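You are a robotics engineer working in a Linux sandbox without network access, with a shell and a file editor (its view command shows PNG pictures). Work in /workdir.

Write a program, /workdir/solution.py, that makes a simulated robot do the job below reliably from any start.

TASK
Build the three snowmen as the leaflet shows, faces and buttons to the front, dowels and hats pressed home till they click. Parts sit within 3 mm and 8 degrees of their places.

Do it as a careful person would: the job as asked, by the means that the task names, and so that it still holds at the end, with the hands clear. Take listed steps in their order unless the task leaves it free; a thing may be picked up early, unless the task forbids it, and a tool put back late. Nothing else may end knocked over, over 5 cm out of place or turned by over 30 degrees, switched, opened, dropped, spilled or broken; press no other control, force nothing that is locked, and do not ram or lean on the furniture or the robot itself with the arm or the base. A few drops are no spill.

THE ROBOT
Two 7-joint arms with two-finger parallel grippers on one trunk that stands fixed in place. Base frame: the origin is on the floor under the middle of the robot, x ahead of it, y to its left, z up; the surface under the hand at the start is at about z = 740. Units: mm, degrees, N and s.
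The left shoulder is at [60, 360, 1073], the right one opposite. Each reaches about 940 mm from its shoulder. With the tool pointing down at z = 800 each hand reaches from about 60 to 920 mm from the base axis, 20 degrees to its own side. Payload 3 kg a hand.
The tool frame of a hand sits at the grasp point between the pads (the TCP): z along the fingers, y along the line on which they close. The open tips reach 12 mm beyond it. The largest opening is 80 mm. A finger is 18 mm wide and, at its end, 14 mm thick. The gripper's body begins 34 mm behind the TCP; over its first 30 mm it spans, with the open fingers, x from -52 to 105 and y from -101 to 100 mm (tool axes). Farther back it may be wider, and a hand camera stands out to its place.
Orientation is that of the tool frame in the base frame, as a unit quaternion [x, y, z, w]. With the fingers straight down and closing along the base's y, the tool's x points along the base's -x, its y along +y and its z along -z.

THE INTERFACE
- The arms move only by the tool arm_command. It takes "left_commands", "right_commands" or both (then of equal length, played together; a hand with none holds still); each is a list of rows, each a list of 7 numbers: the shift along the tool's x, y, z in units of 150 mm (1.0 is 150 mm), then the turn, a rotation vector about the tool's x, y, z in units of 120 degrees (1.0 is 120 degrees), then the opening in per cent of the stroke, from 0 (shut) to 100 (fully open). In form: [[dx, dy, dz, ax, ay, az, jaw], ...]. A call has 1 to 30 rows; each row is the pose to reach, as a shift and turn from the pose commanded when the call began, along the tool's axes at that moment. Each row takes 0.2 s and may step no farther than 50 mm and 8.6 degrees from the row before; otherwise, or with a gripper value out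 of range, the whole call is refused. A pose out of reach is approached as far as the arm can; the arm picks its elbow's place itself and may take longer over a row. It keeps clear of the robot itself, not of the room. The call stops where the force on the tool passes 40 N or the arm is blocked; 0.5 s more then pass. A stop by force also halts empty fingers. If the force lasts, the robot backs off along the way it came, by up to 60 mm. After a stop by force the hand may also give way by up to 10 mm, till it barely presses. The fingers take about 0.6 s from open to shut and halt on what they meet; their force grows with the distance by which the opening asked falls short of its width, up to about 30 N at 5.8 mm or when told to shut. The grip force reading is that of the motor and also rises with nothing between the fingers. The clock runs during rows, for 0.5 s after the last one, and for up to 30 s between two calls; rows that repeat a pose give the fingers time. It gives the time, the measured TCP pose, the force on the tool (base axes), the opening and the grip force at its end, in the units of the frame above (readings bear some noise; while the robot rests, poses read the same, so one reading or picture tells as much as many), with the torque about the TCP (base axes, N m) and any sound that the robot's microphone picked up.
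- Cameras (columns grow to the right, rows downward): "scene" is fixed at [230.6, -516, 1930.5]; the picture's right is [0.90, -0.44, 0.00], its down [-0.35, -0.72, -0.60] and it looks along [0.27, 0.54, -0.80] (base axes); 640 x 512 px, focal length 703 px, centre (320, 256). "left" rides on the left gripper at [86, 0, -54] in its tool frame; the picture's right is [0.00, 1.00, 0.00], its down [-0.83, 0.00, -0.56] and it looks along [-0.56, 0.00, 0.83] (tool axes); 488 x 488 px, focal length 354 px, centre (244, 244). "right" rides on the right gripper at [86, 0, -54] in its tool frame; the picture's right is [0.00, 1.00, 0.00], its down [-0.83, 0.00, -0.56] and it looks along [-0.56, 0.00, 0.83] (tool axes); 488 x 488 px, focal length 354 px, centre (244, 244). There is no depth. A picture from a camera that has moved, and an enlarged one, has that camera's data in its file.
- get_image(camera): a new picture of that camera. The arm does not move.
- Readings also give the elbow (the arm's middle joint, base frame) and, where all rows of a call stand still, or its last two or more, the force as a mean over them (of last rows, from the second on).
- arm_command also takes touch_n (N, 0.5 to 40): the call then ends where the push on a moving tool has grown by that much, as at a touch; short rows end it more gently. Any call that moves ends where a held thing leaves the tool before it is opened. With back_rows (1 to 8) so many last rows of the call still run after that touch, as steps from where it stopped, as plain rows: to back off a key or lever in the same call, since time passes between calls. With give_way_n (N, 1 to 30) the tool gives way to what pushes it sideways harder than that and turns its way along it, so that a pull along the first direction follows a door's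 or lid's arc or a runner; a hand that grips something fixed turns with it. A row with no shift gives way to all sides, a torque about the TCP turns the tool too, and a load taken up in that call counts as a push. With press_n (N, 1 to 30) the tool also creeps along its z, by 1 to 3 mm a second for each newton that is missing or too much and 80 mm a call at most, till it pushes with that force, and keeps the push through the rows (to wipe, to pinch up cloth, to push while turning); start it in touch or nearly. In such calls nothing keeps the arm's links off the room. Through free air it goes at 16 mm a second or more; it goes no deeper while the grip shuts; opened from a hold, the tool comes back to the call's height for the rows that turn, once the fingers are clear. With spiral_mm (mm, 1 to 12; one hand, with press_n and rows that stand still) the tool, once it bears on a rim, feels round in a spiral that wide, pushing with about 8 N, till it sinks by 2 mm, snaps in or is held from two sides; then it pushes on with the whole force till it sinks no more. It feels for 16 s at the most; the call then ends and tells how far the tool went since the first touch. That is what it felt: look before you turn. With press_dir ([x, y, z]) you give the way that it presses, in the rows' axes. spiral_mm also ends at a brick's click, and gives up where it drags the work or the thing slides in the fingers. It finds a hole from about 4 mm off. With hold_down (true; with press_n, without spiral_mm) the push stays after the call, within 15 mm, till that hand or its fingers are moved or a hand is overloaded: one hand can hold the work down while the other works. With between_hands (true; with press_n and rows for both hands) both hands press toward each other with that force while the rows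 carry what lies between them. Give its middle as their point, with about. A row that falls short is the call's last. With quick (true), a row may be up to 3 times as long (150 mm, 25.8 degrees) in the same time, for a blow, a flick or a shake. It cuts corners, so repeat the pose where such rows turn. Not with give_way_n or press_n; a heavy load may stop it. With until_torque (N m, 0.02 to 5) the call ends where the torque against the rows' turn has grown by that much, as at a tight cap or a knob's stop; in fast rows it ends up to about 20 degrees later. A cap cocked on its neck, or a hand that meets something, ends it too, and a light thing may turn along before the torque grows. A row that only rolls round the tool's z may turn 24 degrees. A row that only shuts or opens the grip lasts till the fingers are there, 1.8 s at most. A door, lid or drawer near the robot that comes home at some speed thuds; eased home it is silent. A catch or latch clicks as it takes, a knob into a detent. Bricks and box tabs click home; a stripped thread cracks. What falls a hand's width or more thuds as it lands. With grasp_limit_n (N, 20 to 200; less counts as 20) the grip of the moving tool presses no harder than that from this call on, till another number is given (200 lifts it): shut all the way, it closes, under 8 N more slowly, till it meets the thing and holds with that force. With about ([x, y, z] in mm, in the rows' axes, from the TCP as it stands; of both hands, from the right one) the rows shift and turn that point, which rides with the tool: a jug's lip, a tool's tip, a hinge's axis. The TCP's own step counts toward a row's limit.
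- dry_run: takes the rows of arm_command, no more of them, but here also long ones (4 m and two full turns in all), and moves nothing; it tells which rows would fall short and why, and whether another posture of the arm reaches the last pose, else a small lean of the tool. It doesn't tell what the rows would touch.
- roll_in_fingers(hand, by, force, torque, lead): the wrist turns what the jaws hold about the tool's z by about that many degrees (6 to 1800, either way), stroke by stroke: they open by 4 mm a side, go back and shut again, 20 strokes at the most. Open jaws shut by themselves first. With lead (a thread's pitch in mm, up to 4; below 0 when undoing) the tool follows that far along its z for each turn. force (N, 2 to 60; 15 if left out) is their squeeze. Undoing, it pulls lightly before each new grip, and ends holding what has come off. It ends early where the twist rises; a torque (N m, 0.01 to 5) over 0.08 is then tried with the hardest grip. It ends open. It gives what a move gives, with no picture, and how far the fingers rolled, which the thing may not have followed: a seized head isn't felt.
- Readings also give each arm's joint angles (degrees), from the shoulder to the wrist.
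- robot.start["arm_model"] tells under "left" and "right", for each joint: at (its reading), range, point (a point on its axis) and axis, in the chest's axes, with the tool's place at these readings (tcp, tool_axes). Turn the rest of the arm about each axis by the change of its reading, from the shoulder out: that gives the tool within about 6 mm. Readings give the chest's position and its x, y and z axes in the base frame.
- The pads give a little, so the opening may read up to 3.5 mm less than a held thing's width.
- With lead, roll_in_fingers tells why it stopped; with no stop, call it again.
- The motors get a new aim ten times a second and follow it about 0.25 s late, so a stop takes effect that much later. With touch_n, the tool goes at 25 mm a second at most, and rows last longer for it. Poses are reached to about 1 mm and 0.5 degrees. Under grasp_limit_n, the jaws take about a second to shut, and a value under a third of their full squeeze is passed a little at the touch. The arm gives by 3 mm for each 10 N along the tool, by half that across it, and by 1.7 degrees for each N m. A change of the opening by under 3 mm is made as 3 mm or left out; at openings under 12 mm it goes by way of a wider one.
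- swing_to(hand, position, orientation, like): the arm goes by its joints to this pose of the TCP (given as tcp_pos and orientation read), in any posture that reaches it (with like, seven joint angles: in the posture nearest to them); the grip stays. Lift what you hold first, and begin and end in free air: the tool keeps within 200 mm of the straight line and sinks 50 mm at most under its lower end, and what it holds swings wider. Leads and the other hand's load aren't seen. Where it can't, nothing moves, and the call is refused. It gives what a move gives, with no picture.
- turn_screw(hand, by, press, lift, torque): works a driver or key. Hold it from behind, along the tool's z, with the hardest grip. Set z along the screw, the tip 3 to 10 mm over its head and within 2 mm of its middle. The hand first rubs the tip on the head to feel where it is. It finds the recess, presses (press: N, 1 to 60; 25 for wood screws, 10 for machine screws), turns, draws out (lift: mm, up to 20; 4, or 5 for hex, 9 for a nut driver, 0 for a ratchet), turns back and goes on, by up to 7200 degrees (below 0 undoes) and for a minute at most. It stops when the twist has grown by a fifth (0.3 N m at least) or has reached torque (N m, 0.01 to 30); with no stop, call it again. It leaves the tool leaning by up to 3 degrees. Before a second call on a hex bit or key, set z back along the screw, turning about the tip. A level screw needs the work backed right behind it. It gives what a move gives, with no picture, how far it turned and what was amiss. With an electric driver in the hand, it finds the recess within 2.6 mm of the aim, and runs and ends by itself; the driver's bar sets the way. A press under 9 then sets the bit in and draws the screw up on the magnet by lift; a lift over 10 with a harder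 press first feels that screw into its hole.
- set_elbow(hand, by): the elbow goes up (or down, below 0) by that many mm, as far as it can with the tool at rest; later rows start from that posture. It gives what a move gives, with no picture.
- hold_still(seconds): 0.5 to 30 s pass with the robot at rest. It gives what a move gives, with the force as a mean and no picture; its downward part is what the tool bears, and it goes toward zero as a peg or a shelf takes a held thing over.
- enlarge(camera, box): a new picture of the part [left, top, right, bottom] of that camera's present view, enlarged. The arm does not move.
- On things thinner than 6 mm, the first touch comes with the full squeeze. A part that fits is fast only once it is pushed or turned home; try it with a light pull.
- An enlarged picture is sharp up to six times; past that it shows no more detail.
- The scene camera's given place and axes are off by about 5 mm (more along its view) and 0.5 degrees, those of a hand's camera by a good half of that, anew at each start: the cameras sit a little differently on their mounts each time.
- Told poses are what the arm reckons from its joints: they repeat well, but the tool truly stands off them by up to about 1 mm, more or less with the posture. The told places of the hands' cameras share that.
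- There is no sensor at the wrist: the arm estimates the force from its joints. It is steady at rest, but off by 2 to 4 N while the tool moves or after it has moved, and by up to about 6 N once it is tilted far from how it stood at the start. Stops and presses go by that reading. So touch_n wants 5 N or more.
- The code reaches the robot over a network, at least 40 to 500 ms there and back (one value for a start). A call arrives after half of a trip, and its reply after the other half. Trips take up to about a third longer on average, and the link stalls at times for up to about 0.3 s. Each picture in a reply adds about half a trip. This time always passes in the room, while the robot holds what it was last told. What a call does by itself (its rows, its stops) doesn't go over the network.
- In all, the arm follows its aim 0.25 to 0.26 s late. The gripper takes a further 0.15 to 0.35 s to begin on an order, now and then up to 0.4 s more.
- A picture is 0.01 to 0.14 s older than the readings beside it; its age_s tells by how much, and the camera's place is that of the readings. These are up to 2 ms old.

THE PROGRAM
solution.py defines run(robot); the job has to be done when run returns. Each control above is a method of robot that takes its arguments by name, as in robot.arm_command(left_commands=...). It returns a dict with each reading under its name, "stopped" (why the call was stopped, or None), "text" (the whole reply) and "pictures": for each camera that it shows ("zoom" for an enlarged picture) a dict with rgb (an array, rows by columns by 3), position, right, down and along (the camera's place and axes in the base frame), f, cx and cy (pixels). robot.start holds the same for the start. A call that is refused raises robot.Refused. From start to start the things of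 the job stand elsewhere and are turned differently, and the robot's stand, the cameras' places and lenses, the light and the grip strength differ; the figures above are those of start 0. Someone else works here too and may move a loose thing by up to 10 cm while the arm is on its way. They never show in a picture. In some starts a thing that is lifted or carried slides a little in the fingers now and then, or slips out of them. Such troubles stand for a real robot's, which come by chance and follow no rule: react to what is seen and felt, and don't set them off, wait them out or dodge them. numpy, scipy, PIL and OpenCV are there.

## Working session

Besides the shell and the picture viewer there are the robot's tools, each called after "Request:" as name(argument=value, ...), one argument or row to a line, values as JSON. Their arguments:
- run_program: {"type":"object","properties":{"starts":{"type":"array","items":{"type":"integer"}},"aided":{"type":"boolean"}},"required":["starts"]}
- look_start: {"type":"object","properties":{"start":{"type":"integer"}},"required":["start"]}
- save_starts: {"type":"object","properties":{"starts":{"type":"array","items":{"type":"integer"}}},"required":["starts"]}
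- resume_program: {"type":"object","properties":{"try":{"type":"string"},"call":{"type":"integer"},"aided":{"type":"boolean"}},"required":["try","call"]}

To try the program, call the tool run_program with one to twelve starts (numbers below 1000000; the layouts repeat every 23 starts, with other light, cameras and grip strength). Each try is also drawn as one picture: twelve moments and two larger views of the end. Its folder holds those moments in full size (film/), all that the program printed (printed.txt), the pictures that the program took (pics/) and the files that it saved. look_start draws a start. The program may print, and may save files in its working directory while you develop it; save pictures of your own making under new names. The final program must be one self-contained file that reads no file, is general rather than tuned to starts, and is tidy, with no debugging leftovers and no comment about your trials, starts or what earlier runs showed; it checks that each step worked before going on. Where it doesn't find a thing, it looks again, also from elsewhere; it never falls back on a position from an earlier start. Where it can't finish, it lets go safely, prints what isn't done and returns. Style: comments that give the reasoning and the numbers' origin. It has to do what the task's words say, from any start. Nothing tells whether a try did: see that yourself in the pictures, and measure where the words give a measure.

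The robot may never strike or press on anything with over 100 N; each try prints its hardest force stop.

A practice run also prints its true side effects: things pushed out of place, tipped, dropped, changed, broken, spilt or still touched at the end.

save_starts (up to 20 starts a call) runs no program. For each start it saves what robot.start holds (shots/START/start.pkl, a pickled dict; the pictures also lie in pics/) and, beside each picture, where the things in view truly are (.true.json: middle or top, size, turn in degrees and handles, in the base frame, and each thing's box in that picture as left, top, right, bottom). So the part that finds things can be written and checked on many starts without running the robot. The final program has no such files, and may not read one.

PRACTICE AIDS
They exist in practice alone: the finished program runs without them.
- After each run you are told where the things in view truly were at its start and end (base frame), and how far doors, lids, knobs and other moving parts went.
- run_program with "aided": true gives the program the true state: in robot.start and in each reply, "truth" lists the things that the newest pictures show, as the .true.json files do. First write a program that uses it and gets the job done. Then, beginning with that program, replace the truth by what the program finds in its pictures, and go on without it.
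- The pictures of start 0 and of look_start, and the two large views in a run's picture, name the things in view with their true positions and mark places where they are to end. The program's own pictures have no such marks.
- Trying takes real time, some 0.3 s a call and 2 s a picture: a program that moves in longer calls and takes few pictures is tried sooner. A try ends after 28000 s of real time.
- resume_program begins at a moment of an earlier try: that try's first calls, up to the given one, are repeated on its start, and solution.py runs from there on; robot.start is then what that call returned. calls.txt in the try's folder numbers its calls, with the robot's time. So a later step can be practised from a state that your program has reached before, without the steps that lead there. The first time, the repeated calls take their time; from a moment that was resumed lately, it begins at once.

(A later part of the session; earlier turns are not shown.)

```bash
cd /workdir && cat src/00_head.py src/b_parts.py src/c_world.py
```

```text
"""Builds the three bead snowmen of the leaflet.

Order (the leaflet's): dowels, balls, bellies, scarves, heads, hats, each colour on its own socket.
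Every part is found in the hand cameras' pictures, taken with a grasp that a collision model shows
to be free both where the part lies and where it goes, measured again in the fingers, set in place
and checked. A part that lies the wrong way for that is first set down better on a free spot.
Units: mm, degrees, N.
"""
from collections import namedtuple
from contextlib import suppress
from copy import copy
from itertools import product

import cv2
import numpy as np
from scipy.optimize import least_squares
from scipy.sparse.csgraph import dijkstra
from scipy.spatial import ConvexHull
from scipy.spatial.distance import cdist
from scipy.spatial.transform import Rotation
from scipy.special import expit

X, Y, Z = np.eye(3)


# ---------------------------------------------------------------- geometry



# ---------------------------------------------------------------- the kit

COLOURS = ('red', 'green', 'blue')
BEADS = ('ball', 'belly', 'head')
STEPS = ('dowel', 'ball', 'belly', 'scarf', 'head', 'hat')

# Sizes of the kit's parts, measured in enlarged pictures.
SOCKET_ALONG = {'red': 86.5, 'green': -3.5, 'blue': -86.5}     # from the middle of the base, to its left
SOCKET_RING, SOCKET_DEPTH = 12.0, 15.0                         # radius of the painted ring; depth of the hole
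DOWEL_LENGTH = {'red': 155.0, 'green': 137.0, 'blue': 120.0}
DOWEL_RADIUS, DOWEL_PAINT = 4.0, 32.0
BEAD_DIAMETER = {'red': (55, 45, 36), 'green': (47, 38, 31), 'blue': (39, 32, 27)}
BEAD_FLAT, BEAD_MOUTH = 0.89, 6.15                             # height over diameter; radius of the countersink
SCARF_RADIUS, SCARF_HEIGHT = {'red': 18.0, 'green': 15.8, 'blue': 14.0}, 8.0
HAT_SIZE = {'red': (19.3, 12.0, 26.0), 'green': (17.6, 10.9, 23.5), 'blue': (15.9, 9.7, 21.0)}  # brim, crown, height
HAT_BRIM = 3.0


def circle(radius, count):
    return radius * direction(np.arange(count) * 360 / count, 0)


def dome(count):
    """Directions spread evenly over the upper half of a sphere, along a spiral of golden angles."""
    return direction(137.508 * np.arange(count), np.degrees(np.arcsin(np.arange(count) / count)))


def direction(azimuth, elevation):
    a, e = np.radians(azimuth), np.radians(elevation)
    return np.stack(np.broadcast_arrays(np.cos(e) * np.cos(a), np.cos(e) * np.sin(a), np.sin(e)), axis=-1)


class Piece:
    """A convex solid of revolution of one material, from its profile of (height, radius) pairs."""

    def __init__(self, material, profile):
        self.material, self.profile = material, profile
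        self.span = profile[0][0], profile[-1][0]
        self.points = np.vstack([circle(r, 40) + h * Z for h, r in profile])

    def raised(self, by):
        return Piece(self.material, [(h + by, r) for h, r in self.profile])


def disc(material, radius):
    return [Piece(material, [(0, radius), (0.01, radius)])]


class Shape:
    """One part of the kit. Its frame has z up along the hole and, for beads, x out of the face.

    pieces: what it looks like; balls: spheres (x, y, z, radius) that stand for it in collision tests;
    low, high: its ends along z; grips: (height, width) where the fingers can close on it;
    rests: the tilts at which it lies still on a table; marks: (material, place) of a bead's spots.
    """

    def __init__(self, kind, colour):
        self.kind, self.colour, self.name = kind, colour, f'{colour} {kind}'
        self.is_bead, self.clicks, self.is_soft = kind in BEADS, kind in ('dowel', 'hat'), kind == 'scarf'
        {'dowel': self.dowel, 'scarf': self.scarf, 'hat': self.hat}.get(kind, self.bead)()
        self.points = np.vstack([piece.points for piece in self.pieces])
        self.low, self.high = self.points[:, 2].min(), self.points[:, 2].max()
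        self.balls = np.array(self.balls, float)
        self.radius = self.points[:, 0].max()

    def stand(self, R):
        """Height of the origin over the surface that the part lies on, when turned so."""
        return -(R[..., 2, :] @ self.points.T).min(axis=-1)

    def dowel(self):
        """The origin is the middle of the painted tip."""
        r, top = DOWEL_RADIUS, DOWEL_PAINT / 2
        foot = top - DOWEL_LENGTH[self.colour]
        self.pieces = [Piece(None, [(foot, r - 1.2), (foot + 1.5, r), (-top, r)]),
                       Piece(self.colour, [(-top, r), (top - 2.5, r), (top, r - 1.8)])]
        self.balls = [(0, 0, h, r + 0.3) for h in np.linspace(foot + r + 0.3, top - r, 26)]
        self.grips, self.rests = [(height, 2 * r) for height in (0, -20, -50, -80)], [90]

    def scarf(self):
        r, h = SCARF_RADIUS[self.colour], SCARF_HEIGHT / 2
        self.pieces = [Piece(self.colour, [(-h, r - 1.8), (1.8 - h, r), (h - 1.8, r), (h, r - 1.8)])]
        self.balls = [(*point, h) for point in circle(r - h, 12)]
        self.grips, self.rests = [(0, 2 * r)], [0]

    def hat(self):
        """The origin is the middle of the crown's black upper part."""
        brim, crown, height = HAT_SIZE[self.colour]
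        band = HAT_BRIM + 0.35 * (height - HAT_BRIM)
        low = -(band + height) / 2
        self.pieces = [Piece('hat', [(low, brim), (low + HAT_BRIM, brim)]),
                       Piece(self.colour, [(low + HAT_BRIM, crown), (low + band, crown)]),
                       Piece('hat', [(low + band, crown - 0.3), (low + height - 0.8, crown + 0.2),
                                     (low + height, crown - 0.6)])]
        self.balls = [(0, 0, low + height / 2, min(crown, height / 2))]
        self.balls += [(*point + (low + 1.5) * Z, 1.5) for point in circle(brim - 1.5, 28)]
        self.balls += [(*point + (low + height - 4) * Z, 4) for point in circle(crown - 3.7, 8)]
        self.grips = [(0, 2 * crown), (low + HAT_BRIM / 2, 2 * brim)]
        self.rests = [0, 90 + np.degrees(np.arctan2(brim - crown, height - HAT_BRIM)), 180]

    def bead(self):
        """A sphere about the origin, cut flat at both ends. Its side is faceted, so it also rests aslant."""
        r = BEAD_DIAMETER[self.colour][BEADS.index(self.kind)] / 2
        angles = np.linspace(-1, 1, 17) * np.arcsin(BEAD_FLAT)
        self.pieces = [Piece('white', list(zip(r * np.sin(angles), r * np.cos(angles))))]
        self.balls = [(0, 0, 0, r)]
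        self.grips, self.rests = [(0, 2 * r)], [0, 42, 67, 90, 113, 138, 180]
        spots = {'ball': [(0, 9)], 'belly': [(0, 36), (0, 9), (0, -17)], 'head': [(-45, -2), (45, -2)]}[self.kind]
        self.marks = [(self.colour, (r + 1.2) * direction(*spot)) for spot in spots]
        if self.kind == 'head':
            self.marks += [('black', (r + 1) * direction(side, 19.3)) for side in (-22, 22)]
            self.marks += [('orange', (r + 4.2) * direction(0, -2))]
            self.balls += [(r + 2, 0, 0, 3), (r + 6, 0, 0, 2), (r + 10, 0, 0, 1.5)]


SHAPES = {(kind, colour): Shape(kind, colour) for kind in STEPS for colour in COLOURS}
BEAD_SHAPES = [shape for shape in SHAPES.values() if shape.is_bead]


# ---------------------------------------------------------------- the bench, and what may collide

class Box:
    """A box from its x, y and z ranges, turned by `lean` degrees about y through its middle."""

    def __init__(self, x, y, z, lean=0.0):
        ranges = np.array([x, y, z], float)
        self.middle, self.half, self.axes = ranges.mean(axis=1), np.abs(np.diff(ranges)[:, 0]) / 2, turn(Y, lean)

    def distance(self, points):
        """Distance of points from the box; below zero inside it."""
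        beyond = np.abs((points - self.middle) @ self.axes) - self.half
        outside = np.maximum(beyond, 0)
        return np.sqrt(np.einsum('...i,...i', outside, outside)) + np.minimum(beyond.max(axis=-1), 0)

    def entry(self, origin, rays, grown=0.0):
        """How far along each ray from the origin the box begins; inf where the ray passes it."""
        start, rays = (origin - self.middle) @ self.axes, rays @ self.axes + 1e-9
        a, b = (-self.half - grown - start) / rays, (self.half + grown - start) / rays
        near, far = np.minimum(a, b).max(axis=-1), np.maximum(a, b).min(axis=-1)
        return np.where((near < far) & (near > 0), near, np.inf)

    def grid(self, spacing=np.inf):
        """Its corners, and points along its edges."""
        ticks = [np.linspace(-1, 1, 2 + int(2 * half / spacing)) for half in self.half]
        points = np.stack(np.meshgrid(*ticks), axis=-1).reshape(-1, 3)
        return self.middle + (points[(np.abs(points) == 1).sum(axis=1) >= 2] * self.half) @ self.axes.T


# The fixed furniture, measured in pictures from the middle of the snowmen's base (x back, y left).
TABLE_TOP, BASE_TOP = 740.0, 770.0
SURFACES = [Box((-1000, 1000), (-1500, 1500), (0, TABLE_TOP)),
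            Box((-113, 210), (-440, 440), (0, 749)),                          # work board
            Box((-40, 40), (-133, 137), (0, BASE_TOP)),
            *(Box((137, 153), (y - 8, y + 8), (0, 756)) for y in (-70, 0, 70))]  # the scarves' stands
RACK_TOP, RACK_FLOOR, RACK_HOLES = 772.0, 753.0, (-379.5, -319.5, -259.5)
RACK = Box((127, 163), (-407, -231), (0, RACK_TOP))
OBSTACLES = [RACK,
             Box((-53, 53), (98, 135), (0, 759)),                             # stops round the base
             Box((-53, 53), (-131, -96), (0, 759)),
             Box((-21, 21), (-146, 150), (0, 759)),
             Box((-1000, 1000), (524, 900), (0, 2500)),                       # left wall
             Box((433, 900), (-1500, 1500), (0, 2500)),                       # back wall
             Box((303, 363), (-252, 135), (712, 1012), lean=28.7),            # leaflet
             Box((265, 500), (-1500, 300), (1020, 1115)),                     # chalk shelf
             Box((-700, 60), (425, 600), (1255, 1350)),                       # coat pegs
             Box((225, 430), (265, 465), (0, 775)),                           # crumpled cloth
             Box((235, 400), (325, 410), (0, 805)),
             Box((262, 400), (305, 430), (0, 848)),
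             Box((-20, 430), (-900, -455), (0, 790))]                         # towel
TABLE_RANGE = np.array([(-375, 430), (-620, 520)])

# The hand in its tool frame: the spans that the robot tells, refined from pictures.
HAND = [Box((-20.5, 20.5), (-101, 101), (-56, -34)), Box((-26, 26), (-101, 101), (-80, -56)),
        Box((-32, 32), (-104, 101), (-107, -80)), Box((-45, 45), (-45, 45), (-160, -107)),
        Box((-32, 32), (-104, 84), (-145, -107)), Box((-52, -20), (-16, 16), (-80, -44)),
        Box((81, 105), (-13, 13), (-76, -52), lean=-34),                      # camera
        Box((28, 84), (-5, 5), (-86.5, -76.5), lean=-22)]                     # its stalk
HAND_POINTS = np.vstack([box.grid(30) for box in HAND])
CAMERA_PLACE, CAMERA_LEAN = np.array([86.0, 0, -54]), 34.2
WIDEST = 80.0
TRUNK = np.array([(0, 0, z, 70.0) for z in range(700, 1300, 50)])


def fingers(gap):
    """The two fingertips and the two finger bodies at that opening."""
    return [Box(x, side * (gap / 2 + np.array(y)), z) for side in (-1, 1)
            for x, y, z in [((-9, 9), (0, 14), (-6, 12)), ((-10.5, 10.5), (3, 26), (-34, -6))]]


def hand_axes(azimuth, pitch, roll=0.0):
    """Tool axes with the camera's side toward `azimuth` and the fingers leaning that way by `pitch`."""
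    return turn(Z, azimuth) @ turn(X, roll) @ turn(-Y, pitch) @ np.diag([1.0, -1, -1])


def carried(balls, p, R):
    """Spheres (x, y, z, radius) given in a frame, at one or many poses of that frame."""
    centres = np.asarray(p)[..., None, :] + balls[:, :3] @ np.swapaxes(R, -1, -2)
    return np.concatenate([centres, np.broadcast_to(balls[:, 3:], centres.shape[:-1] + (1,))], axis=-1)


def between(balls, others):
    """Least distance of each set of spheres (n, m, 4) from the other spheres."""
    flat = balls.reshape(-1, 4)
    apart = cdist(flat[:, :3], others[:, :3]) - flat[:, 3:] - others[:, 3]
    return apart.reshape(len(balls), -1).min(axis=1, initial=FAR)


FAR = 60.0      # clearances beyond this are of no interest


class Thing:
    """A part on the bench. Till a bead's spots are seen, its shape is a guess by size and its turn is open."""

    def __init__(self, shape, p, R):
        self.shape, self.p, self.R = shape, p, R
        self.named = self.oriented = not shape.is_bead
        self.built = self.clicked = False
        self.pixel = np.inf         # pixel size (mm) of the finest picture that has placed it
        self.hint = None            # the way its face seemed to look in a distant picture
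        self.expected = None        # the orientation in which the hand has set it down
        self.examined = False       # whether it has been looked at closely where it now lies
        self.moves = 0              # how often it has been set down anew
        self.hemmed_in = False      # whether a search for a free grasp has failed on it before

    def is_standing_dowel(self):
        return self.shape.kind == 'dowel' and self.R[2, 2] > 0.95

    def balls(self):
        return carried(self.shape.balls if self.oriented else self.shape.balls[:1], self.p, self.R)


class Bench:
    """Where the base and the parts are."""

    def __init__(self):
        self.origin, self.axes = np.zeros(3), np.eye(3)
        self.things = []

    def local(self, points):
        return (points - self.origin) @ self.axes

    def point(self, x, y, z):
        return self.origin + self.axes @ np.array([x, y, z], float)

    def socket(self, colour):
        return self.point(0, SOCKET_ALONG[colour], BASE_TOP)

    def ground(self, points):
        """Height of the surface under the points."""
        xy = self.local(points)[..., :2]
        return np.max([(box.middle[2] + box.half[2]) * (np.abs(xy - box.middle[:2]) < box.half[:2]).all(axis=-1)
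                       for box in SURFACES], axis=0)

    def on_table(self, points):
        xy = self.local(points)[..., :2]
        return ((xy > TABLE_RANGE[:, 0]) & (xy < TABLE_RANGE[:, 1])).all(axis=-1)

    def seat(self, shape):
        """The pose that the leaflet gives a part; a bead's face looks to the base's front."""
        below = [SHAPES[kind, shape.colour] for kind in STEPS[1:STEPS.index(shape.kind)]]
        foot = -SOCKET_DEPTH if shape.kind == 'dowel' else sum(part.high - part.low for part in below)
        return self.socket(shape.colour) + (foot - shape.low) * Z, self.axes @ turn(Z, 180)

    def known(self, shape):
        return next((thing for thing in self.things if thing.named and thing.shape is shape), None)

    def stack(self, colour):
        """The parts that a snowman has so far, in the leaflet's order."""
        return sorted((thing for thing in self.things if thing.built and thing.shape.colour == colour),
                      key=lambda thing: STEPS.index(thing.shape.kind))

    def engaged(self, thing, depth=2.0):
        """Whether a part is on its dowel, or a dowel in its socket, by that many mm at least."""
        shape, seat = thing.shape, self.seat(thing.shape)[0]
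        mouth = BASE_TOP if shape.kind == 'dowel' else BASE_TOP - SOCKET_DEPTH + DOWEL_LENGTH[shape.colour]
        return np.linalg.norm((thing.p - seat)[:2]) < 7 and seat[2] - 8 < thing.p[2] < mouth - shape.low - depth

    def balls(self, skip=()):
        return np.vstack([np.zeros((0, 4))] + [thing.balls() for thing in self.things if thing not in skip])

    def room(self, balls, boxes=SURFACES + OBSTACLES):
        """Least distance of each set of spheres (n, m, 4) from the furniture."""
        centres, radii = self.local(balls[..., :3]), balls[..., 3]
        middles = centres.mean(axis=1)
        extent = (np.linalg.norm(centres - middles[:, None], axis=2) + radii).max(axis=1)
        least = np.full(len(balls), FAR)
        for box in boxes:
            near = box.distance(middles) - extent < least
            least[near] = np.minimum(least[near], (box.distance(centres[near]) - radii[near]).min(axis=1))
        return least

    def hand_room(self, p, R, gap, skip=()):
        """Least distance of the hand, at each pose, from the furniture and the parts."""
        boxes = HAND + fingers(gap)
        points = np.vstack([HAND_POINTS] + [box.grid(10) for box in boxes[len(HAND):]])
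        least = self.room(carried(np.column_stack([points, np.zeros(len(points))]), p, R))
        balls = self.balls(skip)
        pose, ball = np.nonzero(cdist(p - 55 * R[:, :, 2], balls[:, :3]) - balls[:, 3] < 140 + least[:, None])
        local = np.einsum('ni,nij->nj', balls[ball, :3] - p[pose], R[pose])
        np.minimum.at(least, pose, np.min([box.distance(local) for box in boxes], axis=0) - balls[ball, 3])
        return least
```

```bash
cd /workdir && cat src/d_vision.py
```

```text
# ---------------------------------------------------------------- pictures

# Tones as (log red/green, log blue/green), which shade changes little; lit and shaded samples of each.
TONES = {
    'white': [(0.04, -0.06), (0.09, -0.16), (-0.07, -0.06)],
    'wood': [(0.18, -0.36), (0.25, -0.50), (0.33, -0.66), (0.37, -0.43), (0.47, -0.55), (0.30, -0.30)],
    'mat': [(-0.41, -0.22), (-0.48, -0.02), (-0.27, -0.16)],
    'red': [(0.55, -0.04), (0.75, -0.05), (0.95, -0.15), (0.72, -0.22)],
    'green': [(-0.28, -0.43), (-0.22, -0.65), (-0.40, -0.55), (-0.17, -0.36)],
    'blue': [(-0.30, 0.35), (-0.16, 0.20), (-0.45, 0.50)],
    'orange': [(0.60, -0.72), (0.75, -0.70), (0.72, -0.95)],
}


def sample(image, uv):
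    """The image's values at pixel positions (..., 2), interpolated."""
    flat = np.ascontiguousarray(uv.reshape(-1, uv.shape[-2], 2), np.float32)
    values = cv2.remap(image, flat, None, cv2.INTER_LINEAR, borderMode=cv2.BORDER_REPLICATE)
    return values.reshape(uv.shape[:-1] + image.shape[2:])


class View:
    """A picture, its camera, and what each pixel seems to be made of."""

    def __init__(self, picture, mount=np.zeros(6), white=np.full(3, 200.0)):
        self.f = picture['f']
        self.centre = np.array([picture['cx'], picture['cy']]) - 0.5
        self.told = np.array(picture['position']), Rotation.from_matrix(
            np.column_stack([picture['right'], picture['down'], picture['along']])).as_matrix()
        self.remount(mount)
        self.rgb = cv2.GaussianBlur(picture['rgb'].astype(np.float32), (0, 0), 0.9) * np.float32(200 / white)
        self.size = np.array(self.rgb.shape[1::-1])
        self.robot = np.zeros(self.rgb.shape[:2], np.uint8)      # pixels that the robot hides
        self.hide(np.zeros((0, 4)))
        log = np.log(self.rgb + 2)
        a, b = log[..., 0] - log[..., 1], log[..., 2] - log[..., 1]
        apart = {name: np.min([(a - ta) ** 2 + (b - tb) ** 2 for ta, tb in tones], axis=0)
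                 for name, tones in TONES.items()}
        nearest = np.min(list(apart.values()), axis=0)
        like = {name: np.exp((nearest - d) / 0.02) for name, d in apart.items()}
        total = sum(like.values())
        self.share = {name: value / total for name, value in like.items()}
        # Black parts read 25 to 60 where the white fingers read 200; shaded beads and wood are brighter.
        self.light = log.max(axis=2)
        dark = expit((np.log(62) - self.light) / 0.13)
        plain = 1 - sum(self.share[name] for name in COLOURS)
        self.share['black'] = dark * plain
        self.share['white'] *= 1 - dark
        # Unlike the dark base and the shadows, a hat has at most 16 more red than blue. Where it has
        # next to none more, as on its lit top, it reads up to 90.
        limit = np.clip(62 * np.exp(3 * (0.15 - a + b)), 58, 92)
        self.share['hat'] = plain * expit((np.log(limit) - self.light) / 0.13) * expit(
            (16 - self.rgb[..., 0] + self.rgb[..., 2]) / 2)

    def remount(self, mount):
        """Applies the mount's error: a shift (mm) and a turn (degrees) in the camera's own axes."""
        position, axes = self.told
        self.eye = position + axes @ mount[:3]
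        self.axes = axes @ Rotation.from_rotvec(mount[3:], degrees=True).as_matrix()

    def project(self, points):
        local = (points - self.eye) @ self.axes
        return self.centre + self.f * local[..., :2] / np.maximum(local[..., 2:], 1)

    def ray(self, uv):
        uv = (np.asarray(uv, float) - self.centre) / self.f
        return unit(np.concatenate([uv, np.ones_like(uv[..., :1])], axis=-1) @ self.axes.T)

    def at_height(self, uv, z):
        ray = self.ray(uv)
        return self.eye + ray * (z - self.eye[2]) / np.minimum(ray[..., 2:], -1e-3)

    def pixel(self, point):
        """Size of a pixel (mm) at that point."""
        return (point - self.eye) @ self.axes[:, 2] / self.f

    def discs(self, image, balls, values):
        """Fills the outlines of spheres, the nearer ones last."""
        local = (balls[:, :3] - self.eye) @ self.axes
        distance = np.linalg.norm(local, axis=1)
        for i in np.argsort(-distance):
            if local[i, 2] > max(balls[i, 3], 0.3 * distance[i]):
                radius = self.f * balls[i, 3] * distance[i] / local[i, 2] ** 2
                middle = np.rint(self.project(balls[i, :3])).astype(int).tolist()
                cv2.circle(image, middle, int(radius + 1), float(values[i]), -1)

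    def hide(self, balls):
        """From now on, what lies behind these spheres counts as hidden."""
        self.front = np.full(self.robot.shape, np.inf, np.float32)
        self.discs(self.front, balls, np.linalg.norm(balls[:, :3] - self.eye, axis=1) - 0.7 * balls[:, 3])
        self.front[self.robot > 0] = 0

    def shows(self, points):
        """Which points fall in the picture and aren't hidden."""
        uv = np.rint(self.project(points)).astype(int)
        inside = ((uv >= 1) & (uv < self.size - 1)).all(axis=-1)
        uv = np.clip(uv, 0, self.size - 1)
        return inside & (self.front[uv[..., 1], uv[..., 0]] > np.linalg.norm(points - self.eye, axis=-1))

    def blobs(self, material, within=True):
        """The patches of a material, each as an array of its pixels' positions."""
        count, labels, stats, _ = cv2.connectedComponentsWithStats(
            ((self.share[material] > 0.5) & (self.robot == 0) & within).astype(np.uint8))
        return [np.argwhere(labels[top:top + rows, left:left + columns] == label)[:, ::-1] + (left, top)
                for label, (left, top, columns, rows, area) in enumerate(stats) if label and area >= 6]

    def paint(self, image, points, value):
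        """Fills the convex outline of the points; returns the indices of its corners."""
        uv = np.clip(self.project(points), -5000, 5000).astype(np.float32)
        corners = cv2.convexHull(uv, returnPoints=False)[:, 0]
        cv2.fillConvexPoly(image, np.rint(uv[corners] * 8).astype(np.int32), value, shift=3)
        return corners

    def draw(self, pieces, p, R):
        """The pieces from far to near, a picture of their numbers (from 1), and their outlines in space."""
        eye = R[:, 2] @ (self.eye - p)
        pieces = sorted(pieces, key=lambda piece: -abs(eye - np.clip(eye, *piece.span)))
        labels, loops = np.zeros_like(self.robot), []
        for label, piece in enumerate(pieces, 1):
            points = p + piece.points @ R.T
            corners = self.paint(labels, points, label)
            loops.append(points[np.append(corners, corners[0])])
        return pieces, labels, loops

    def match(self, pieces, p, R):
        """How much of the part is in sight, and how much of that has the part's colours (0 to 1 each)."""
        pieces, labels, _ = self.draw(pieces, p, R)
        shown, shares = [], []
        for label, piece in enumerate(pieces, 1):
            if piece.material:
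                points = p + piece.points @ R.T
                shown.append(self.shows(points).mean())
                share = self.share[piece.material][
                    (labels == label) & (self.front > np.linalg.norm(points.mean(axis=0) - self.eye))]
                # The root of the area gives a small piece, such as a hat's band, its say.
                shares.append((share.sum() / max(len(share), 1), np.sqrt(len(share)) + 1e-6))
        return np.mean(shown), np.average([share for share, _ in shares], weights=[size for _, size in shares])

    def cover(self, pieces, p, R):
        """By how many square mm the part's colours outweigh all others inside its outline."""
        pieces, labels, _ = self.draw(pieces, p, R)
        labels *= self.front > np.linalg.norm(p - self.eye)
        return self.pixel(p) ** 2 * sum((2 * self.share[piece.material][labels == label] - 1).sum()
                                        for label, piece in enumerate(pieces, 1))

    def outline(self, pieces, p, R, count=64):
        """Per piece: its material, points on its visible outline, and their outward normals across the view."""
        pieces, labels, loops = self.draw(pieces, p, R)
        materials = np.array(['nothing'] + [str(piece.material) for piece in pieces])
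        step = max(0.6, 1.5 * self.pixel(p))
        for label, (piece, loop) in enumerate(zip(pieces, loops), 1):
            run = np.append(0, np.cumsum(np.linalg.norm(np.diff(self.project(loop), axis=0), axis=1)))
            at = (np.arange(count)[:, None] + [0.5, 0.3, 0.7]) * run[-1] / count
            points, before, after = np.stack([np.interp(at.T, run, column) for column in loop.T], axis=-1)
            normals = unit(np.cross(after - before, points - self.eye))
            normals *= np.sign(np.sum(normals * (points - loop.mean(axis=0))))
            sides = points + np.array([-step, step])[:, None, None] * normals
            uv = np.clip(np.rint(self.project(sides)).astype(int), 0, self.size - 1)
            inner, outer = labels[uv[..., 1], uv[..., 0]]
            keep = self.shows(sides).all(axis=0) & (inner == label) & (materials[outer] != materials[label])
            if keep.any():
                yield piece.material, points[keep], normals[keep]

    def edges(self, material, points, normals, reach):
        """How far along each normal the picture's edge lies, and how clear it is (0 to 1).

        An edge counts where the material ends; bare wood on wood has only its step in brightness.
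        """
        pixel = self.pixel(points.mean(axis=0))
        reach = max(reach, 2.5 * pixel)
        step = max(0.7 * pixel, reach / 16)
        n = int(np.ceil(reach / step))
        offsets = np.arange(-n - 3, n + 4) * step
        uv = self.project(points[:, None] + offsets[:, None] * normals[:, None])
        rgb = sample(self.rgb, uv)
        slope = np.linalg.norm(rgb[:, 2:] - rgb[:, :-2], axis=2)
        if material is None:
            wide = np.linalg.norm(rgb[:, 5:-1] - rgb[:, 1:-5], axis=2) / (rgb[:, 3:-3].mean(axis=2) + 20)
            clear = np.clip(wide / 0.2, 0, 1)
        else:
            share = sample(self.share[material], uv)
            clear = np.clip((share[:, :-6] - share[:, 6:]) / 0.5, 0, 1)
        score = clear * np.sqrt(slope[:, 2:-2]) * np.exp(-0.7 * (offsets[3:-3] / reach) ** 2)
        best, rows = score.argmax(axis=1), np.arange(len(points))
        near = slope[rows[:, None], best[:, None] + np.arange(5)]
        near = (near - near.min(axis=1, keepdims=True)) ** 2 + 1e-6
        return offsets[best + 3] + step * (near @ np.arange(-2, 3)) / near.sum(axis=1), clear[rows, best]


Fit = namedtuple('Fit', 'p R support swell')


def fit(pieces, p, R, views, reach=4.0, slack=(50, 50, 50), slack_axes=np.eye(3), tilt_slack=0.01,
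        pivot=0.0, swell_slack=0.2):
    """Moves a part from pose (p, R) till its outline lies on the pictures' edges.

    The slacks tell how far the start is to be trusted: the place of the point `pivot` mm up its axis
    (mm along slack_axes), its tilt (degrees) and its size (mm). Returns the pose, the share of the
    outline that the pictures bear out, and by how much the outline is wider than the part's.
    """
    anchor, axis0, swell, support = p + pivot * R[:, 2], R[:, 2], 0.0, 0.0
    for reach in reach * np.array([1, 0.7, 0.45, 0.3, 0.2]):
        rows, wanted, weights, good = [], [], [], []
        for view in views:
            tolerance = max(0.4, view.pixel(p))
            for material, points, normals in view.outline(pieces, p, R):
                offsets, clear = view.edges(material, points + swell * normals, normals, max(reach, 1.0))
                rows.append(np.column_stack([normals, np.radians(np.cross(points - p, normals)), 1 + 0 * clear]))
                wanted.append(offsets)
                weights.append(clear ** 2 * (0.4 / tolerance) ** 2)
                good.append(clear * (np.abs(offsets) < 1.5 * tolerance))
        if sum(map(len, rows)) < 12:
            return Fit(p, R, 0.0, 0.0)
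        rows, wanted, weights = np.vstack(rows), np.concatenate(wanted), np.concatenate(weights)
        support = np.concatenate(good).mean()
        # The trust in the start, as further equations in the shift, the turn and the swell.
        prior = np.zeros((8, 7))
        prior[:3, :6] = slack_axes.T @ np.hstack([np.eye(3), np.radians(np.cross(np.eye(3), pivot * R[:, 2]).T)])
        prior[3:7, 3:], prior[7, 3:6] = np.eye(4), R[:, 2]
        pull = np.r_[(anchor - p - pivot * R[:, 2]) @ slack_axes, np.degrees(np.cross(R[:, 2], axis0)), -swell, 0]
        trust = 1 / np.r_[slack, [tilt_slack] * 3, swell_slack, 0.1]
        prior, pull, change = prior * trust[:, None], pull * trust, np.zeros(7)
        for scale in np.maximum(np.array([1, 0.5, 0.25, 0.25]) * reach, 0.7):
            # Errors along an outline are alike, so a point counts as one of 0.7 mm, not of 0.1 mm.
            w = weights / (1 + ((wanted - rows @ change) / scale) ** 2) ** 2 / 0.7 ** 2
            change = np.linalg.solve(rows.T @ (w[:, None] * rows) + prior.T @ prior,
                                     rows.T @ (w * wanted) + prior.T @ pull)
        p, swell = p + change[:3], swell + change[6]
        R = Rotation.from_rotvec(change[3:6], degrees=True).as_matrix() @ R
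    return Fit(p, R, support, swell)
```

```bash
cd /workdir && cat src/e_find.py
```

```text
# ---------------------------------------------------------------- finding the base and the parts

def find_base(view):
    """Origin and axes of the base, from three painted rings in a row at the right distances; or None."""
    spots = []
    for colour in COLOURS:
        places = [(view.at_height(blob.mean(axis=0), BASE_TOP), len(blob)) for blob in view.blobs(colour)]
        spots.append([place for place, area in places if 100 < area * view.pixel(place) ** 2 < 700])
    found, least = None, 7.0
    for red, green, blue in product(*spots):
        origin, along = (red + blue) / 2 * (1, 1, 0), unit(red - blue)
        expected = origin + BASE_TOP * Z + np.outer(list(SOCKET_ALONG.values()), along)
        error = np.linalg.norm(expected - (red, green, blue), axis=1).max()
        if error < least:
            found, least = (origin, np.column_stack([np.cross(along, Z), along, Z])), error
    return found


def find_socket(view, colour, near, reach=4.0):
    return fit(disc(colour, SOCKET_RING), near, np.eye(3), [view], reach, slack=(20, 20, 0.01), swell_slack=0.5)


def calibrate(views, bench):
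    """A camera's mount error, and the base's pose with it, from the rings in pictures from several sides."""
    seen = []
    for view in views:
        origin, axes = find_base(view) or (bench.origin, bench.axes)
        for colour, along in SOCKET_ALONG.items():
            ring = find_socket(view, colour, origin + along * axes[:, 1] + BASE_TOP * Z)
            if ring.support > 0.7 and view.shows(ring.p + circle(SOCKET_RING, 8)).all():
                seen.append((view, along, view.project(ring.p)))
    if len(seen) < 9:
        return None

    def misses(x):
        """In units of what is to be expected: 0.3 mm for a ring, and the mount's and the table's given errors."""
        out = [x[:3] / (3, 3, 6), x[3:6] / 0.35, [(x[8] - BASE_TOP) / 0.7]]
        for view, along, uv in seen:
            view.remount(x[:6])
            ring = x[6:9] + along * direction(90 + x[9], 0)
            out.append((view.project(ring) - uv) * view.pixel(ring) / 0.3)
        return np.concatenate(out)

    heading = np.degrees(np.arctan2(bench.axes[1, 0], bench.axes[0, 0]))
    x = least_squares(misses, np.r_[np.zeros(6), bench.point(0, 0, BASE_TOP), heading], loss='soft_l1', f_scale=2).x
    return x[:6], x[6:9] * (1, 1, 0), turn(Z, x[9])


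def open_table(view, bench):
    """Pixels that show the table, and no furniture, robot, painted ring or known part."""
    columns, rows = np.meshgrid(*(np.arange(1.5, size, 4) for size in view.size))
    uv = np.stack([columns, rows], axis=-1)
    rays, ground = view.ray(uv), view.at_height(uv, TABLE_TOP + 10)
    free = bench.on_table(ground) & (rays[..., 2] < -0.3)
    for box in OBSTACLES:
        if box.middle[2] + box.half[2] > RACK_TOP:
            entry = box.entry(bench.local(view.eye), rays @ bench.axes, grown=6)
            free &= entry > np.linalg.norm(ground - view.eye, axis=-1)
    free = cv2.resize(free.astype(np.uint8), view.size.tolist(), interpolation=cv2.INTER_NEAREST)
    balls = np.vstack([bench.balls()] + [(*bench.socket(colour), SOCKET_RING) for colour in COLOURS]) + (0, 0, 0, 2.5)
    view.discs(free, balls, np.zeros(len(balls)))
    for thing in bench.things:
        view.paint(free, thing.p + thing.shape.points @ thing.R.T, 0)
    return (free > 0) & (view.robot == 0)


def resting(bench, view, uv, stand):
    """Where an origin seen at that pixel is, if it stands so high over a surface; one place for each surface."""
    places = []
    for top in sorted({box.middle[2] + box.half[2] for box in SURFACES}):
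        place = view.at_height(uv, top + stand)
        if bench.on_table(place) and bench.ground(place) <= top and (bench.ground(place + circle(7, 6)) == top).any():
            places.append(place)
    return places


def size_up(bench, views, p, radius, reach):
    """The bead whose size suits a round outline near p, with its place on the surface under it."""
    uv, found = views[0].project(p), []
    for shape in sorted(BEAD_SHAPES, key=lambda shape: abs(shape.radius - radius))[:1]:
        for place in resting(bench, views[0], uv, 0.93 * shape.radius):
            for _ in range(2):
                result = fit(shape.pieces, place, np.eye(3), views, reach, (20, 20, 1.5), swell_slack=5)
                measured = shape.radius + result.swell
                before, shape = shape, min(BEAD_SHAPES, key=lambda shape: abs(shape.radius - measured))
                place = views[0].at_height(views[0].project(result.p), place[2] + shape.radius - before.radius)
            found.append((result.support, shape, result.p))
    return max(found, key=lambda entry: entry[0], default=(0, None, None))


def discover_beads(bench, view, free):
    white = ((view.share['white'] > 0.5) & (view.share['hat'] < 0.5) & free).astype(np.uint8)
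    filled = np.zeros_like(white)
    cv2.drawContours(filled, cv2.findContours(cv2.morphologyEx(white, cv2.MORPH_OPEN, np.ones((5, 5))),
                                              cv2.RETR_EXTERNAL, cv2.CHAIN_APPROX_SIMPLE)[0], -1, 1, -1)
    depth = cv2.distanceTransform(filled, cv2.DIST_L2, 5)
    for _ in range(14):
        _, pixels, _, uv = cv2.minMaxLoc(depth)
        if pixels < 5:
            return
        cv2.circle(depth, uv, int(1.6 * pixels), 0, -1)
        place = view.at_height(uv, TABLE_TOP + 25)
        radius = pixels * view.pixel(place) * (view.ray(uv) @ view.axes[:, 2]) ** 0.3
        if radius > 6:
            support, shape, p = size_up(bench, [view], place, radius + 1, 6)
            if support > 0.5:
                shown, alike = view.match(shape.pieces, p, np.eye(3))
                if shown > 0.6 and alike > 0.6:
                    yield Thing(shape, p, np.eye(3))


def refit(bench, thing, views, reach=4.0):
    """A fit with the freedom that the part has where it is: on its surface, or about a dowel's foot."""
    shape, flat = thing.shape, abs(thing.R[2, 2]) > 0.999
    if thing.is_standing_dowel():
        play = 0.3 if thing.built else 1.5
        return fit(shape.pieces, thing.p, thing.R, views, reach, (play, play, 0.7), tilt_slack=2, pivot=shape.low)
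    if bench.engaged(thing):
        return fit(shape.pieces, thing.p, thing.R, views, reach, (0.7, 0.7, 1.2))
    sink = thing.p[2] - bench.ground(thing.p) - shape.stand(thing.R)
    p, play = (thing.p - sink * Z, 0.4) if flat and thing.oriented and abs(sink) < 3 else (thing.p, 1.2)
    return fit(shape.pieces, p, thing.R, views, reach, (20, 20, play if shape.is_bead else 0.3),
               tilt_slack=0.01 if flat or shape.is_bead else 0.3, swell_slack=0.3 if thing.named else 1.0)


def band_shows(thing, views):
    """Only the band tells whose hat it is; from above it hardly shows."""
    band = []
    for view in views:
        pieces, labels, _ = view.draw(thing.shape.pieces, thing.p, thing.R)
        band += list(view.share[thing.shape.colour][labels == 1 + pieces.index(thing.shape.pieces[1])])
    return sum(band) > max(25, 0.4 * len(band))


def likeliest(bench, view, options):
    """That of the guessed parts which the picture bears out best once it is fitted, if any."""
    options.sort(key=lambda thing: -view.match(thing.shape.pieces, thing.p, thing.R)[1])
    best, most = None, 0.0
    for thing in options[:8]:
        thing.p, thing.R, support, swell = refit(bench, thing, [view], 5)
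        shown, alike = view.match(thing.shape.pieces, thing.p, thing.R)
        score = support + alike - abs(swell) / 4
        if shown > 0.7 and support > 0.5 and alike > 0.55 and score > most:
            best, most = thing, score
    if best and best.shape.kind == 'hat':
        best.named = band_shows(best, [view])
    return best


def discover_standing_dowels(bench, view, _):
    """Dowels stand in the rack's holes, or loose in a socket."""
    feet = [bench.point(RACK.middle[0], y, RACK_FLOOR) for y in RACK_HOLES]
    feet += [bench.socket(colour) - SOCKET_DEPTH / 2 * Z for colour in COLOURS]
    for colour in COLOURS:
        dowel = SHAPES['dowel', colour]
        tips = [(view.at_height(blob.mean(axis=0), foot[2] - dowel.low), foot)
                for blob in view.blobs(colour) for foot in feet]
        yield likeliest(bench, view, [Thing(dowel, tip, align(Z, tip - foot))
                                      for tip, foot in tips if np.linalg.norm((tip - foot)[:2]) < 14])


def patches_of(view, shape, free):
    """Middles (pixels) of the free patches that have about the size and the colour of a scarf, hat or dowel's tip."""
    blobs = [(blob.mean(axis=0), len(blob)) for blob in view.blobs(shape.pieces[-1].material, free)]
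    least = 200 if shape.kind == 'hat' else 50
    return [uv for uv, count in blobs if least < count * view.pixel(view.at_height(uv, BASE_TOP)) ** 2 < 2500]


def discover_upright(bench, view, free):
    """Hats and scarves that stand as they came."""
    for shapes in [[SHAPES['hat', colour] for colour in COLOURS]] + [[SHAPES['scarf', colour]] for colour in COLOURS]:
        for uv in patches_of(view, shapes[0], free):
            yield likeliest(bench, view, [Thing(shape, place - (shape.low + shape.high) / 2 * Z, np.eye(3)) for shape in shapes
                                          for place in resting(bench, view, uv, (shape.high - shape.low) / 2)])


def observe(bench, view, held=None):
    """Brings the bench up to date with a whole picture: drops what is gone, and adds what is new."""
    certain = [thing for thing in bench.things
               if thing is held or thing.built or thing.named and bench.engaged(thing)]
    for thing in [thing for thing in bench.things if thing not in certain]:
        view.hide(bench.balls([thing]))
        shown, alike = view.match(thing.shape.pieces, thing.p, thing.R)
        pixel = view.pixel(thing.p)
        if shown < 0.6 or not in_sight(bench, view.eye, thing.p):
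            continue
        result = refit(bench, thing, [view])
        moved = np.linalg.norm(result.p - thing.p) > 4 + 2 * max(pixel, min(thing.pixel, 2))
        if alike < 0.35 or moved and result.support > 0.5:
            bench.things.remove(thing)
        elif result.support > 0.5:
            certain.append(thing)
            if pixel < 1.3 * thing.pixel or np.linalg.norm(result.p - thing.p) > 2 + 2 * pixel:
                thing.p, thing.R, thing.pixel = result.p, result.R, pixel
    for discover in (discover_standing_dowels, discover_beads, discover_upright):
        view.hide(bench.balls())
        for thing in filter(None, discover(bench, view, open_table(view, bench))):
            balls = thing.balls()[None]
            # Parts touch at most; one that would lie inside another, or in the furniture, is a false sighting.
            if min(between(balls, bench.balls())[0], bench.room(balls, OBSTACLES[1:])[0] + 6) > -4:
                twin = [other for other in bench.things if other.shape is thing.shape and thing.named and other.named]
                if not any(other in certain or other.pixel < view.pixel(thing.p) / 2 for other in twin):
                    bench.things = [other for other in bench.things if other not in twin] + [thing]
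                    thing.pixel = view.pixel(thing.p)
    for thing in bench.things:
        if not thing.oriented and thing.hint is None:
            view.hide(bench.balls([thing]))
            spots = [spot for colour in COLOURS + ('orange',) for spot in spots_on(view, thing, colour, 0.1)]
            thing.hint = unit(np.mean(spots, axis=0)) if spots else None


def in_sight(bench, eye, point):
    """Whether no furniture stands between."""
    ray = unit(point - eye) @ bench.axes
    return all(box.entry(bench.local(eye), ray) > np.linalg.norm(point - eye) - 15 for box in OBSTACLES)


def patches_on(view, thing, material, border):
    """Middles (pixels) of the patches of a material on a bead, up to `border` mm beyond its outline."""
    inside = np.zeros_like(view.robot)
    view.paint(inside, thing.p + circle(thing.shape.radius + border, 32) @ align(Z, view.eye - thing.p).T, 1)
    inside = (inside > 0) & (view.front > np.linalg.norm(thing.p - view.eye) - thing.shape.radius)
    least = 2.0 / view.pixel(thing.p) ** 2
    return np.array([blob.mean(axis=0) for blob in view.blobs(material, inside) if len(blob) > least]).reshape(-1, 2)


def spots_on(view, thing, material, least_facing):
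    """Directions from a bead's middle to the spots of a material that face the camera."""
    rays = view.ray(patches_on(view, thing, material, 0.5))
    nearest = view.eye + rays * (rays @ (thing.p - view.eye))[:, None] - thing.p
    facing = np.sqrt(np.maximum(0, 1 - np.sum(nearest ** 2, axis=1) / thing.shape.radius ** 2))
    return (nearest / thing.shape.radius - facing[:, None] * rays)[facing > least_facing]


def find_hole(views, p, radius, axis=None, spread=8.0):
    """A bead's axis (either way along it) from the rim of its hole, and how clear the rim is (0 to 1)."""
    def clearness(axes, step):
        frames, scores = align(Z, axes), np.zeros((len(views), len(axes)))
        for score, view in zip(scores, views):
            ends = axes * np.sign(axes @ (view.eye - p))[:, None] * BEAD_FLAT * radius
            near = np.sum(unit(ends) * unit(view.eye - p - ends), axis=1) > 0.3
            if near.any():
                offset = max(step, 0.8 * view.pixel(p))
                inner, outer = (p + ends[near, None] + circle(BEAD_MOUTH + side, 24) @ frames[near].transpose(0, 2, 1)
                                for side in (-offset, offset))
                uv = view.project(inner), view.project(outer)
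                # The hole is darker than its flat rim; an eighth is a clear step. Buttons are dark but coloured.
                darker = np.clip((sample(view.light, uv[1]) - sample(view.light, uv[0])) / 0.12, -1, 1)
                plain = sample(view.share['white'], uv[1]) * sample(view.share['white'] + view.share['black'], uv[0])
                score[near] = np.mean(darker * plain * view.shows(outer), axis=1)
        return scores

    if axis is None:
        axes = dome(3500)
        axis, spread = axes[(np.maximum(clearness(axes, 0.9), 0) ** 2).sum(axis=0).argmax()], 3.0
    for spread, step in ((spread, 0.6), (spread / 5, 0.35)):
        axes = unit(np.column_stack([*grid(*[np.radians(np.linspace(-spread, spread, 15))] * 2), np.ones(225)]))
        axes = axes @ align(Z, axis).T
        scores = clearness(axes, step)
        total = (np.maximum(scores, 0) ** 2).sum(axis=0)
        axis = unit(np.maximum(total - 0.9 * total.max(), 1e-9) @ axes)
    return axis, scores[:, total.argmax()].max()


def read_marks(views, thing, shapes, axis, head_start=0.0, materials=COLOURS + ('black', 'orange')):
    """Which of these beads, which way up on the axis and how turned, puts its spots where the pictures have them.

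    Returns (score, shape, orientation) for each bead and way up, the best first. A spot where it should be
    counts for up to one, and one that is missing or too many counts one against. A bead with its top along
    the axis has the `head_start` over one upside down.
    """
    readings, p = [], thing.p
    for shape, (up, score) in product(shapes, ((axis, 0.0), (-axis, -head_start))):
        R = align(Z, up) @ turn(Z, np.arange(0, 360, 0.5))
        readings.append([np.full(len(R), score), shape, R])
    for view in views:
        seen = {material: patches_on(view, thing, material, 13 if material == 'orange' else 2)
                for material in materials}
        plain = {colour: len(spots_on(view, thing, colour, 0.45)) * (colour in materials) for colour in COLOURS}
        for score, shape, R in readings:
            unexplained = sum(plain.values())
            for material, place in [mark for mark in shape.marks if mark[0] in materials]:
                points = p + R @ place
                facing = np.sum(unit(points - p) * unit(view.eye - points), axis=1)
                weight = np.clip((facing + 0.3 * (material == 'orange') - 0.15) / 0.3, 0, 1) * view.shows(points)
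                apart = cdist(view.project(points), seen[material]).min(axis=1, initial=1e4) * view.pixel(p)
                # A spot is found to about a millimetre, or to 4 degrees round a large bead.
                near = 1 / (1 + (apart / max(1.8, 0.1 * shape.radius)) ** 2)
                score += weight * (2 * near - 1)
                if plain.get(material):
                    unexplained = unexplained - (weight > 0) * (apart < 4)
            score -= np.maximum(unexplained, 0)
    return sorted(((score.max(), shape, R[score.argmax()]) for score, shape, R in readings), key=lambda entry: -entry[0])


def centred(view, thing):
    """The view, shifted so that the bead is just where it is believed to be; two postures differ by a millimetre."""
    slack_axes = align(Z, view.eye - thing.p)
    result = fit(thing.shape.pieces, thing.p, thing.R, [view], 3.0, (3, 3, 0.01), slack_axes, swell_slack=0.5)
    view = copy(view)
    view.eye = view.eye + (thing.p - result.p) * (result.support > 0.4)
    return view


def read_bead(bench, views, thing, shapes):
    """Places, names and orients a bead from close pictures, as far as they allow. Returns the outline's support."""
    if thing.named:
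        thing.p, _, support, _ = refit(bench, thing, views)
    else:
        support, shape, p = size_up(bench, views, thing.p, thing.shape.radius, 4)
        thing.shape, thing.p = (shape, p) if shape else (thing.shape, thing.p)
    shifted = [centred(view, thing) for view in views]
    axis, clear = find_hole(shifted, thing.p, thing.shape.radius)
    if support < 0.4 or clear < 0.3:
        return support
    # A bead lies on a flat end or on a facet, which gives its tilt better than the hole's rim does.
    axis = axis if axis[2] > 0 else -axis
    rest = min(thing.shape.rests, key=lambda tilt: abs(tilt - angle(axis, Z)))
    if abs(rest - angle(axis, Z)) < 13:
        axis = direction(np.degrees(np.arctan2(axis[1], axis[0])), 90 - rest)
    expected = thing.expected
    as_left = expected is not None and abs(axis @ expected[:, 2]) > 0.9
    axis = -axis if as_left and axis @ expected[:, 2] < 0 else axis
    thing.R = align(Z, axis)
    shapes = [thing.shape] if thing.named else [shape for shape in shapes if abs(shape.radius - thing.shape.radius) < 2.6]
    # One that lies as the hand has left it keeps its top, unless the spots clearly show that this was mistaken.
    readings = read_marks(shifted, thing, shapes, axis, 1.2 * as_left)
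    if readings and readings[0][0] > 0:
        (score, shape, R), rival = readings[0], readings[1][0]
        thing.hint = R[:, 0]
        # Spots seen at the bead's limb are placed badly, and don't tell top from bottom.
        if min(angle(R[:, 0], view.eye - thing.p) for view in views) < 62 and score > max(0.45, rival + 0.6):
            thing.shape, thing.R, thing.named, thing.oriented = shape, R, True, True
    if not thing.oriented and as_left and (expected[2, 0] < -0.4 or len(views) >= 3):
        # Its spots are out of sight, so its turn is taken from the hand as well.
        thing.R, thing.oriented = align(expected[:, 2], axis) @ expected, True
    if thing.oriented:
        thing.p = refit(bench, thing, views).p
    return support


def triangulate(bench, views, material, p):
    """The middle of the free patch of a material near p, from the pictures that show it; None if only one does."""
    rays = [view.ray(np.argwhere((view.share[material] > 0.5) & open_table(view, bench))[:, ::-1]) for view in views]
    for reach in 40, 30, 25:
        across, eyes = [], []
        for view, all_rays in zip(views, rays):
            near = all_rays[np.linalg.norm(np.cross(all_rays, p - view.eye), axis=1) < reach]
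            if len(near) * view.pixel(p) ** 2 > 40:
                middle = unit(near.mean(axis=0))
                across.append(np.eye(3) - np.outer(middle, middle))
                eyes.append(view.eye)
        if len(eyes) < 2:
            return None
        p = np.linalg.solve(sum(across) + 1e-3 * np.eye(3), np.einsum('nij,nj->i', across, eyes) + 1e-3 * p)
    return p


def read_part(bench, views, shapes, near):
    """The scarf, hat or dowel near a place, in whatever pose it has fallen, from close pictures; or None."""
    middle = triangulate(bench, views, shapes[0].pieces[-1].material, near)
    if middle is None:
        return None
    guesses = []
    for shape, axis in product(shapes, [Z, *dome(60)] + ([] if shapes[0].is_soft else [-Z, *-dome(60)])):
        painted = [piece for piece in shape.pieces if piece.material]
        p, R = middle - axis * (painted[0].span[0] + painted[-1].span[1]) / 2, align(Z, axis)
        guesses.append((sum(view.cover(painted, p, R) for view in views), shape, painted, p, R))
    best, most = None, 0.0
    for _, shape, painted, p, R in sorted(guesses, key=lambda guess: -guess[0])[:8]:
        # A dowel's bare shaft is too faint to lead the fit, but it tells which end of the paint is the tip.
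        for pieces in painted, shape.pieces:
            p, R, support, _ = fit(pieces, p, R, views, 5.0, (10, 10, 10), tilt_slack=12)
        thing = settled(bench, Thing(shape, p, R))
        alike = np.mean([view.match(shape.pieces, p, R)[1] for view in views])
        if bench.room(thing.balls()[None], SURFACES)[0] > -5 and support > 0.4 and alike > 0.55 and support + alike > most:
            best, most = thing, support + alike
    if best and len(shapes) > 1:
        best.named = band_shows(best, views)
    return best


def settled(bench, thing):
    """Puts a part that is measured within 3 mm of lying on a surface exactly there."""
    shape, axis = thing.shape, thing.R[:, 2]
    for rest in shape.rests:
        R = align(axis, direction(np.degrees(np.arctan2(axis[1], axis[0])), 90 - rest)) @ thing.R
        p = np.append(thing.p[:2], bench.ground(thing.p) + shape.stand(R))
        if np.linalg.norm(p - thing.p + shape.points @ (R - thing.R).T, axis=1).max() < 3:
            thing.p, thing.R = p, R
    return thing
```

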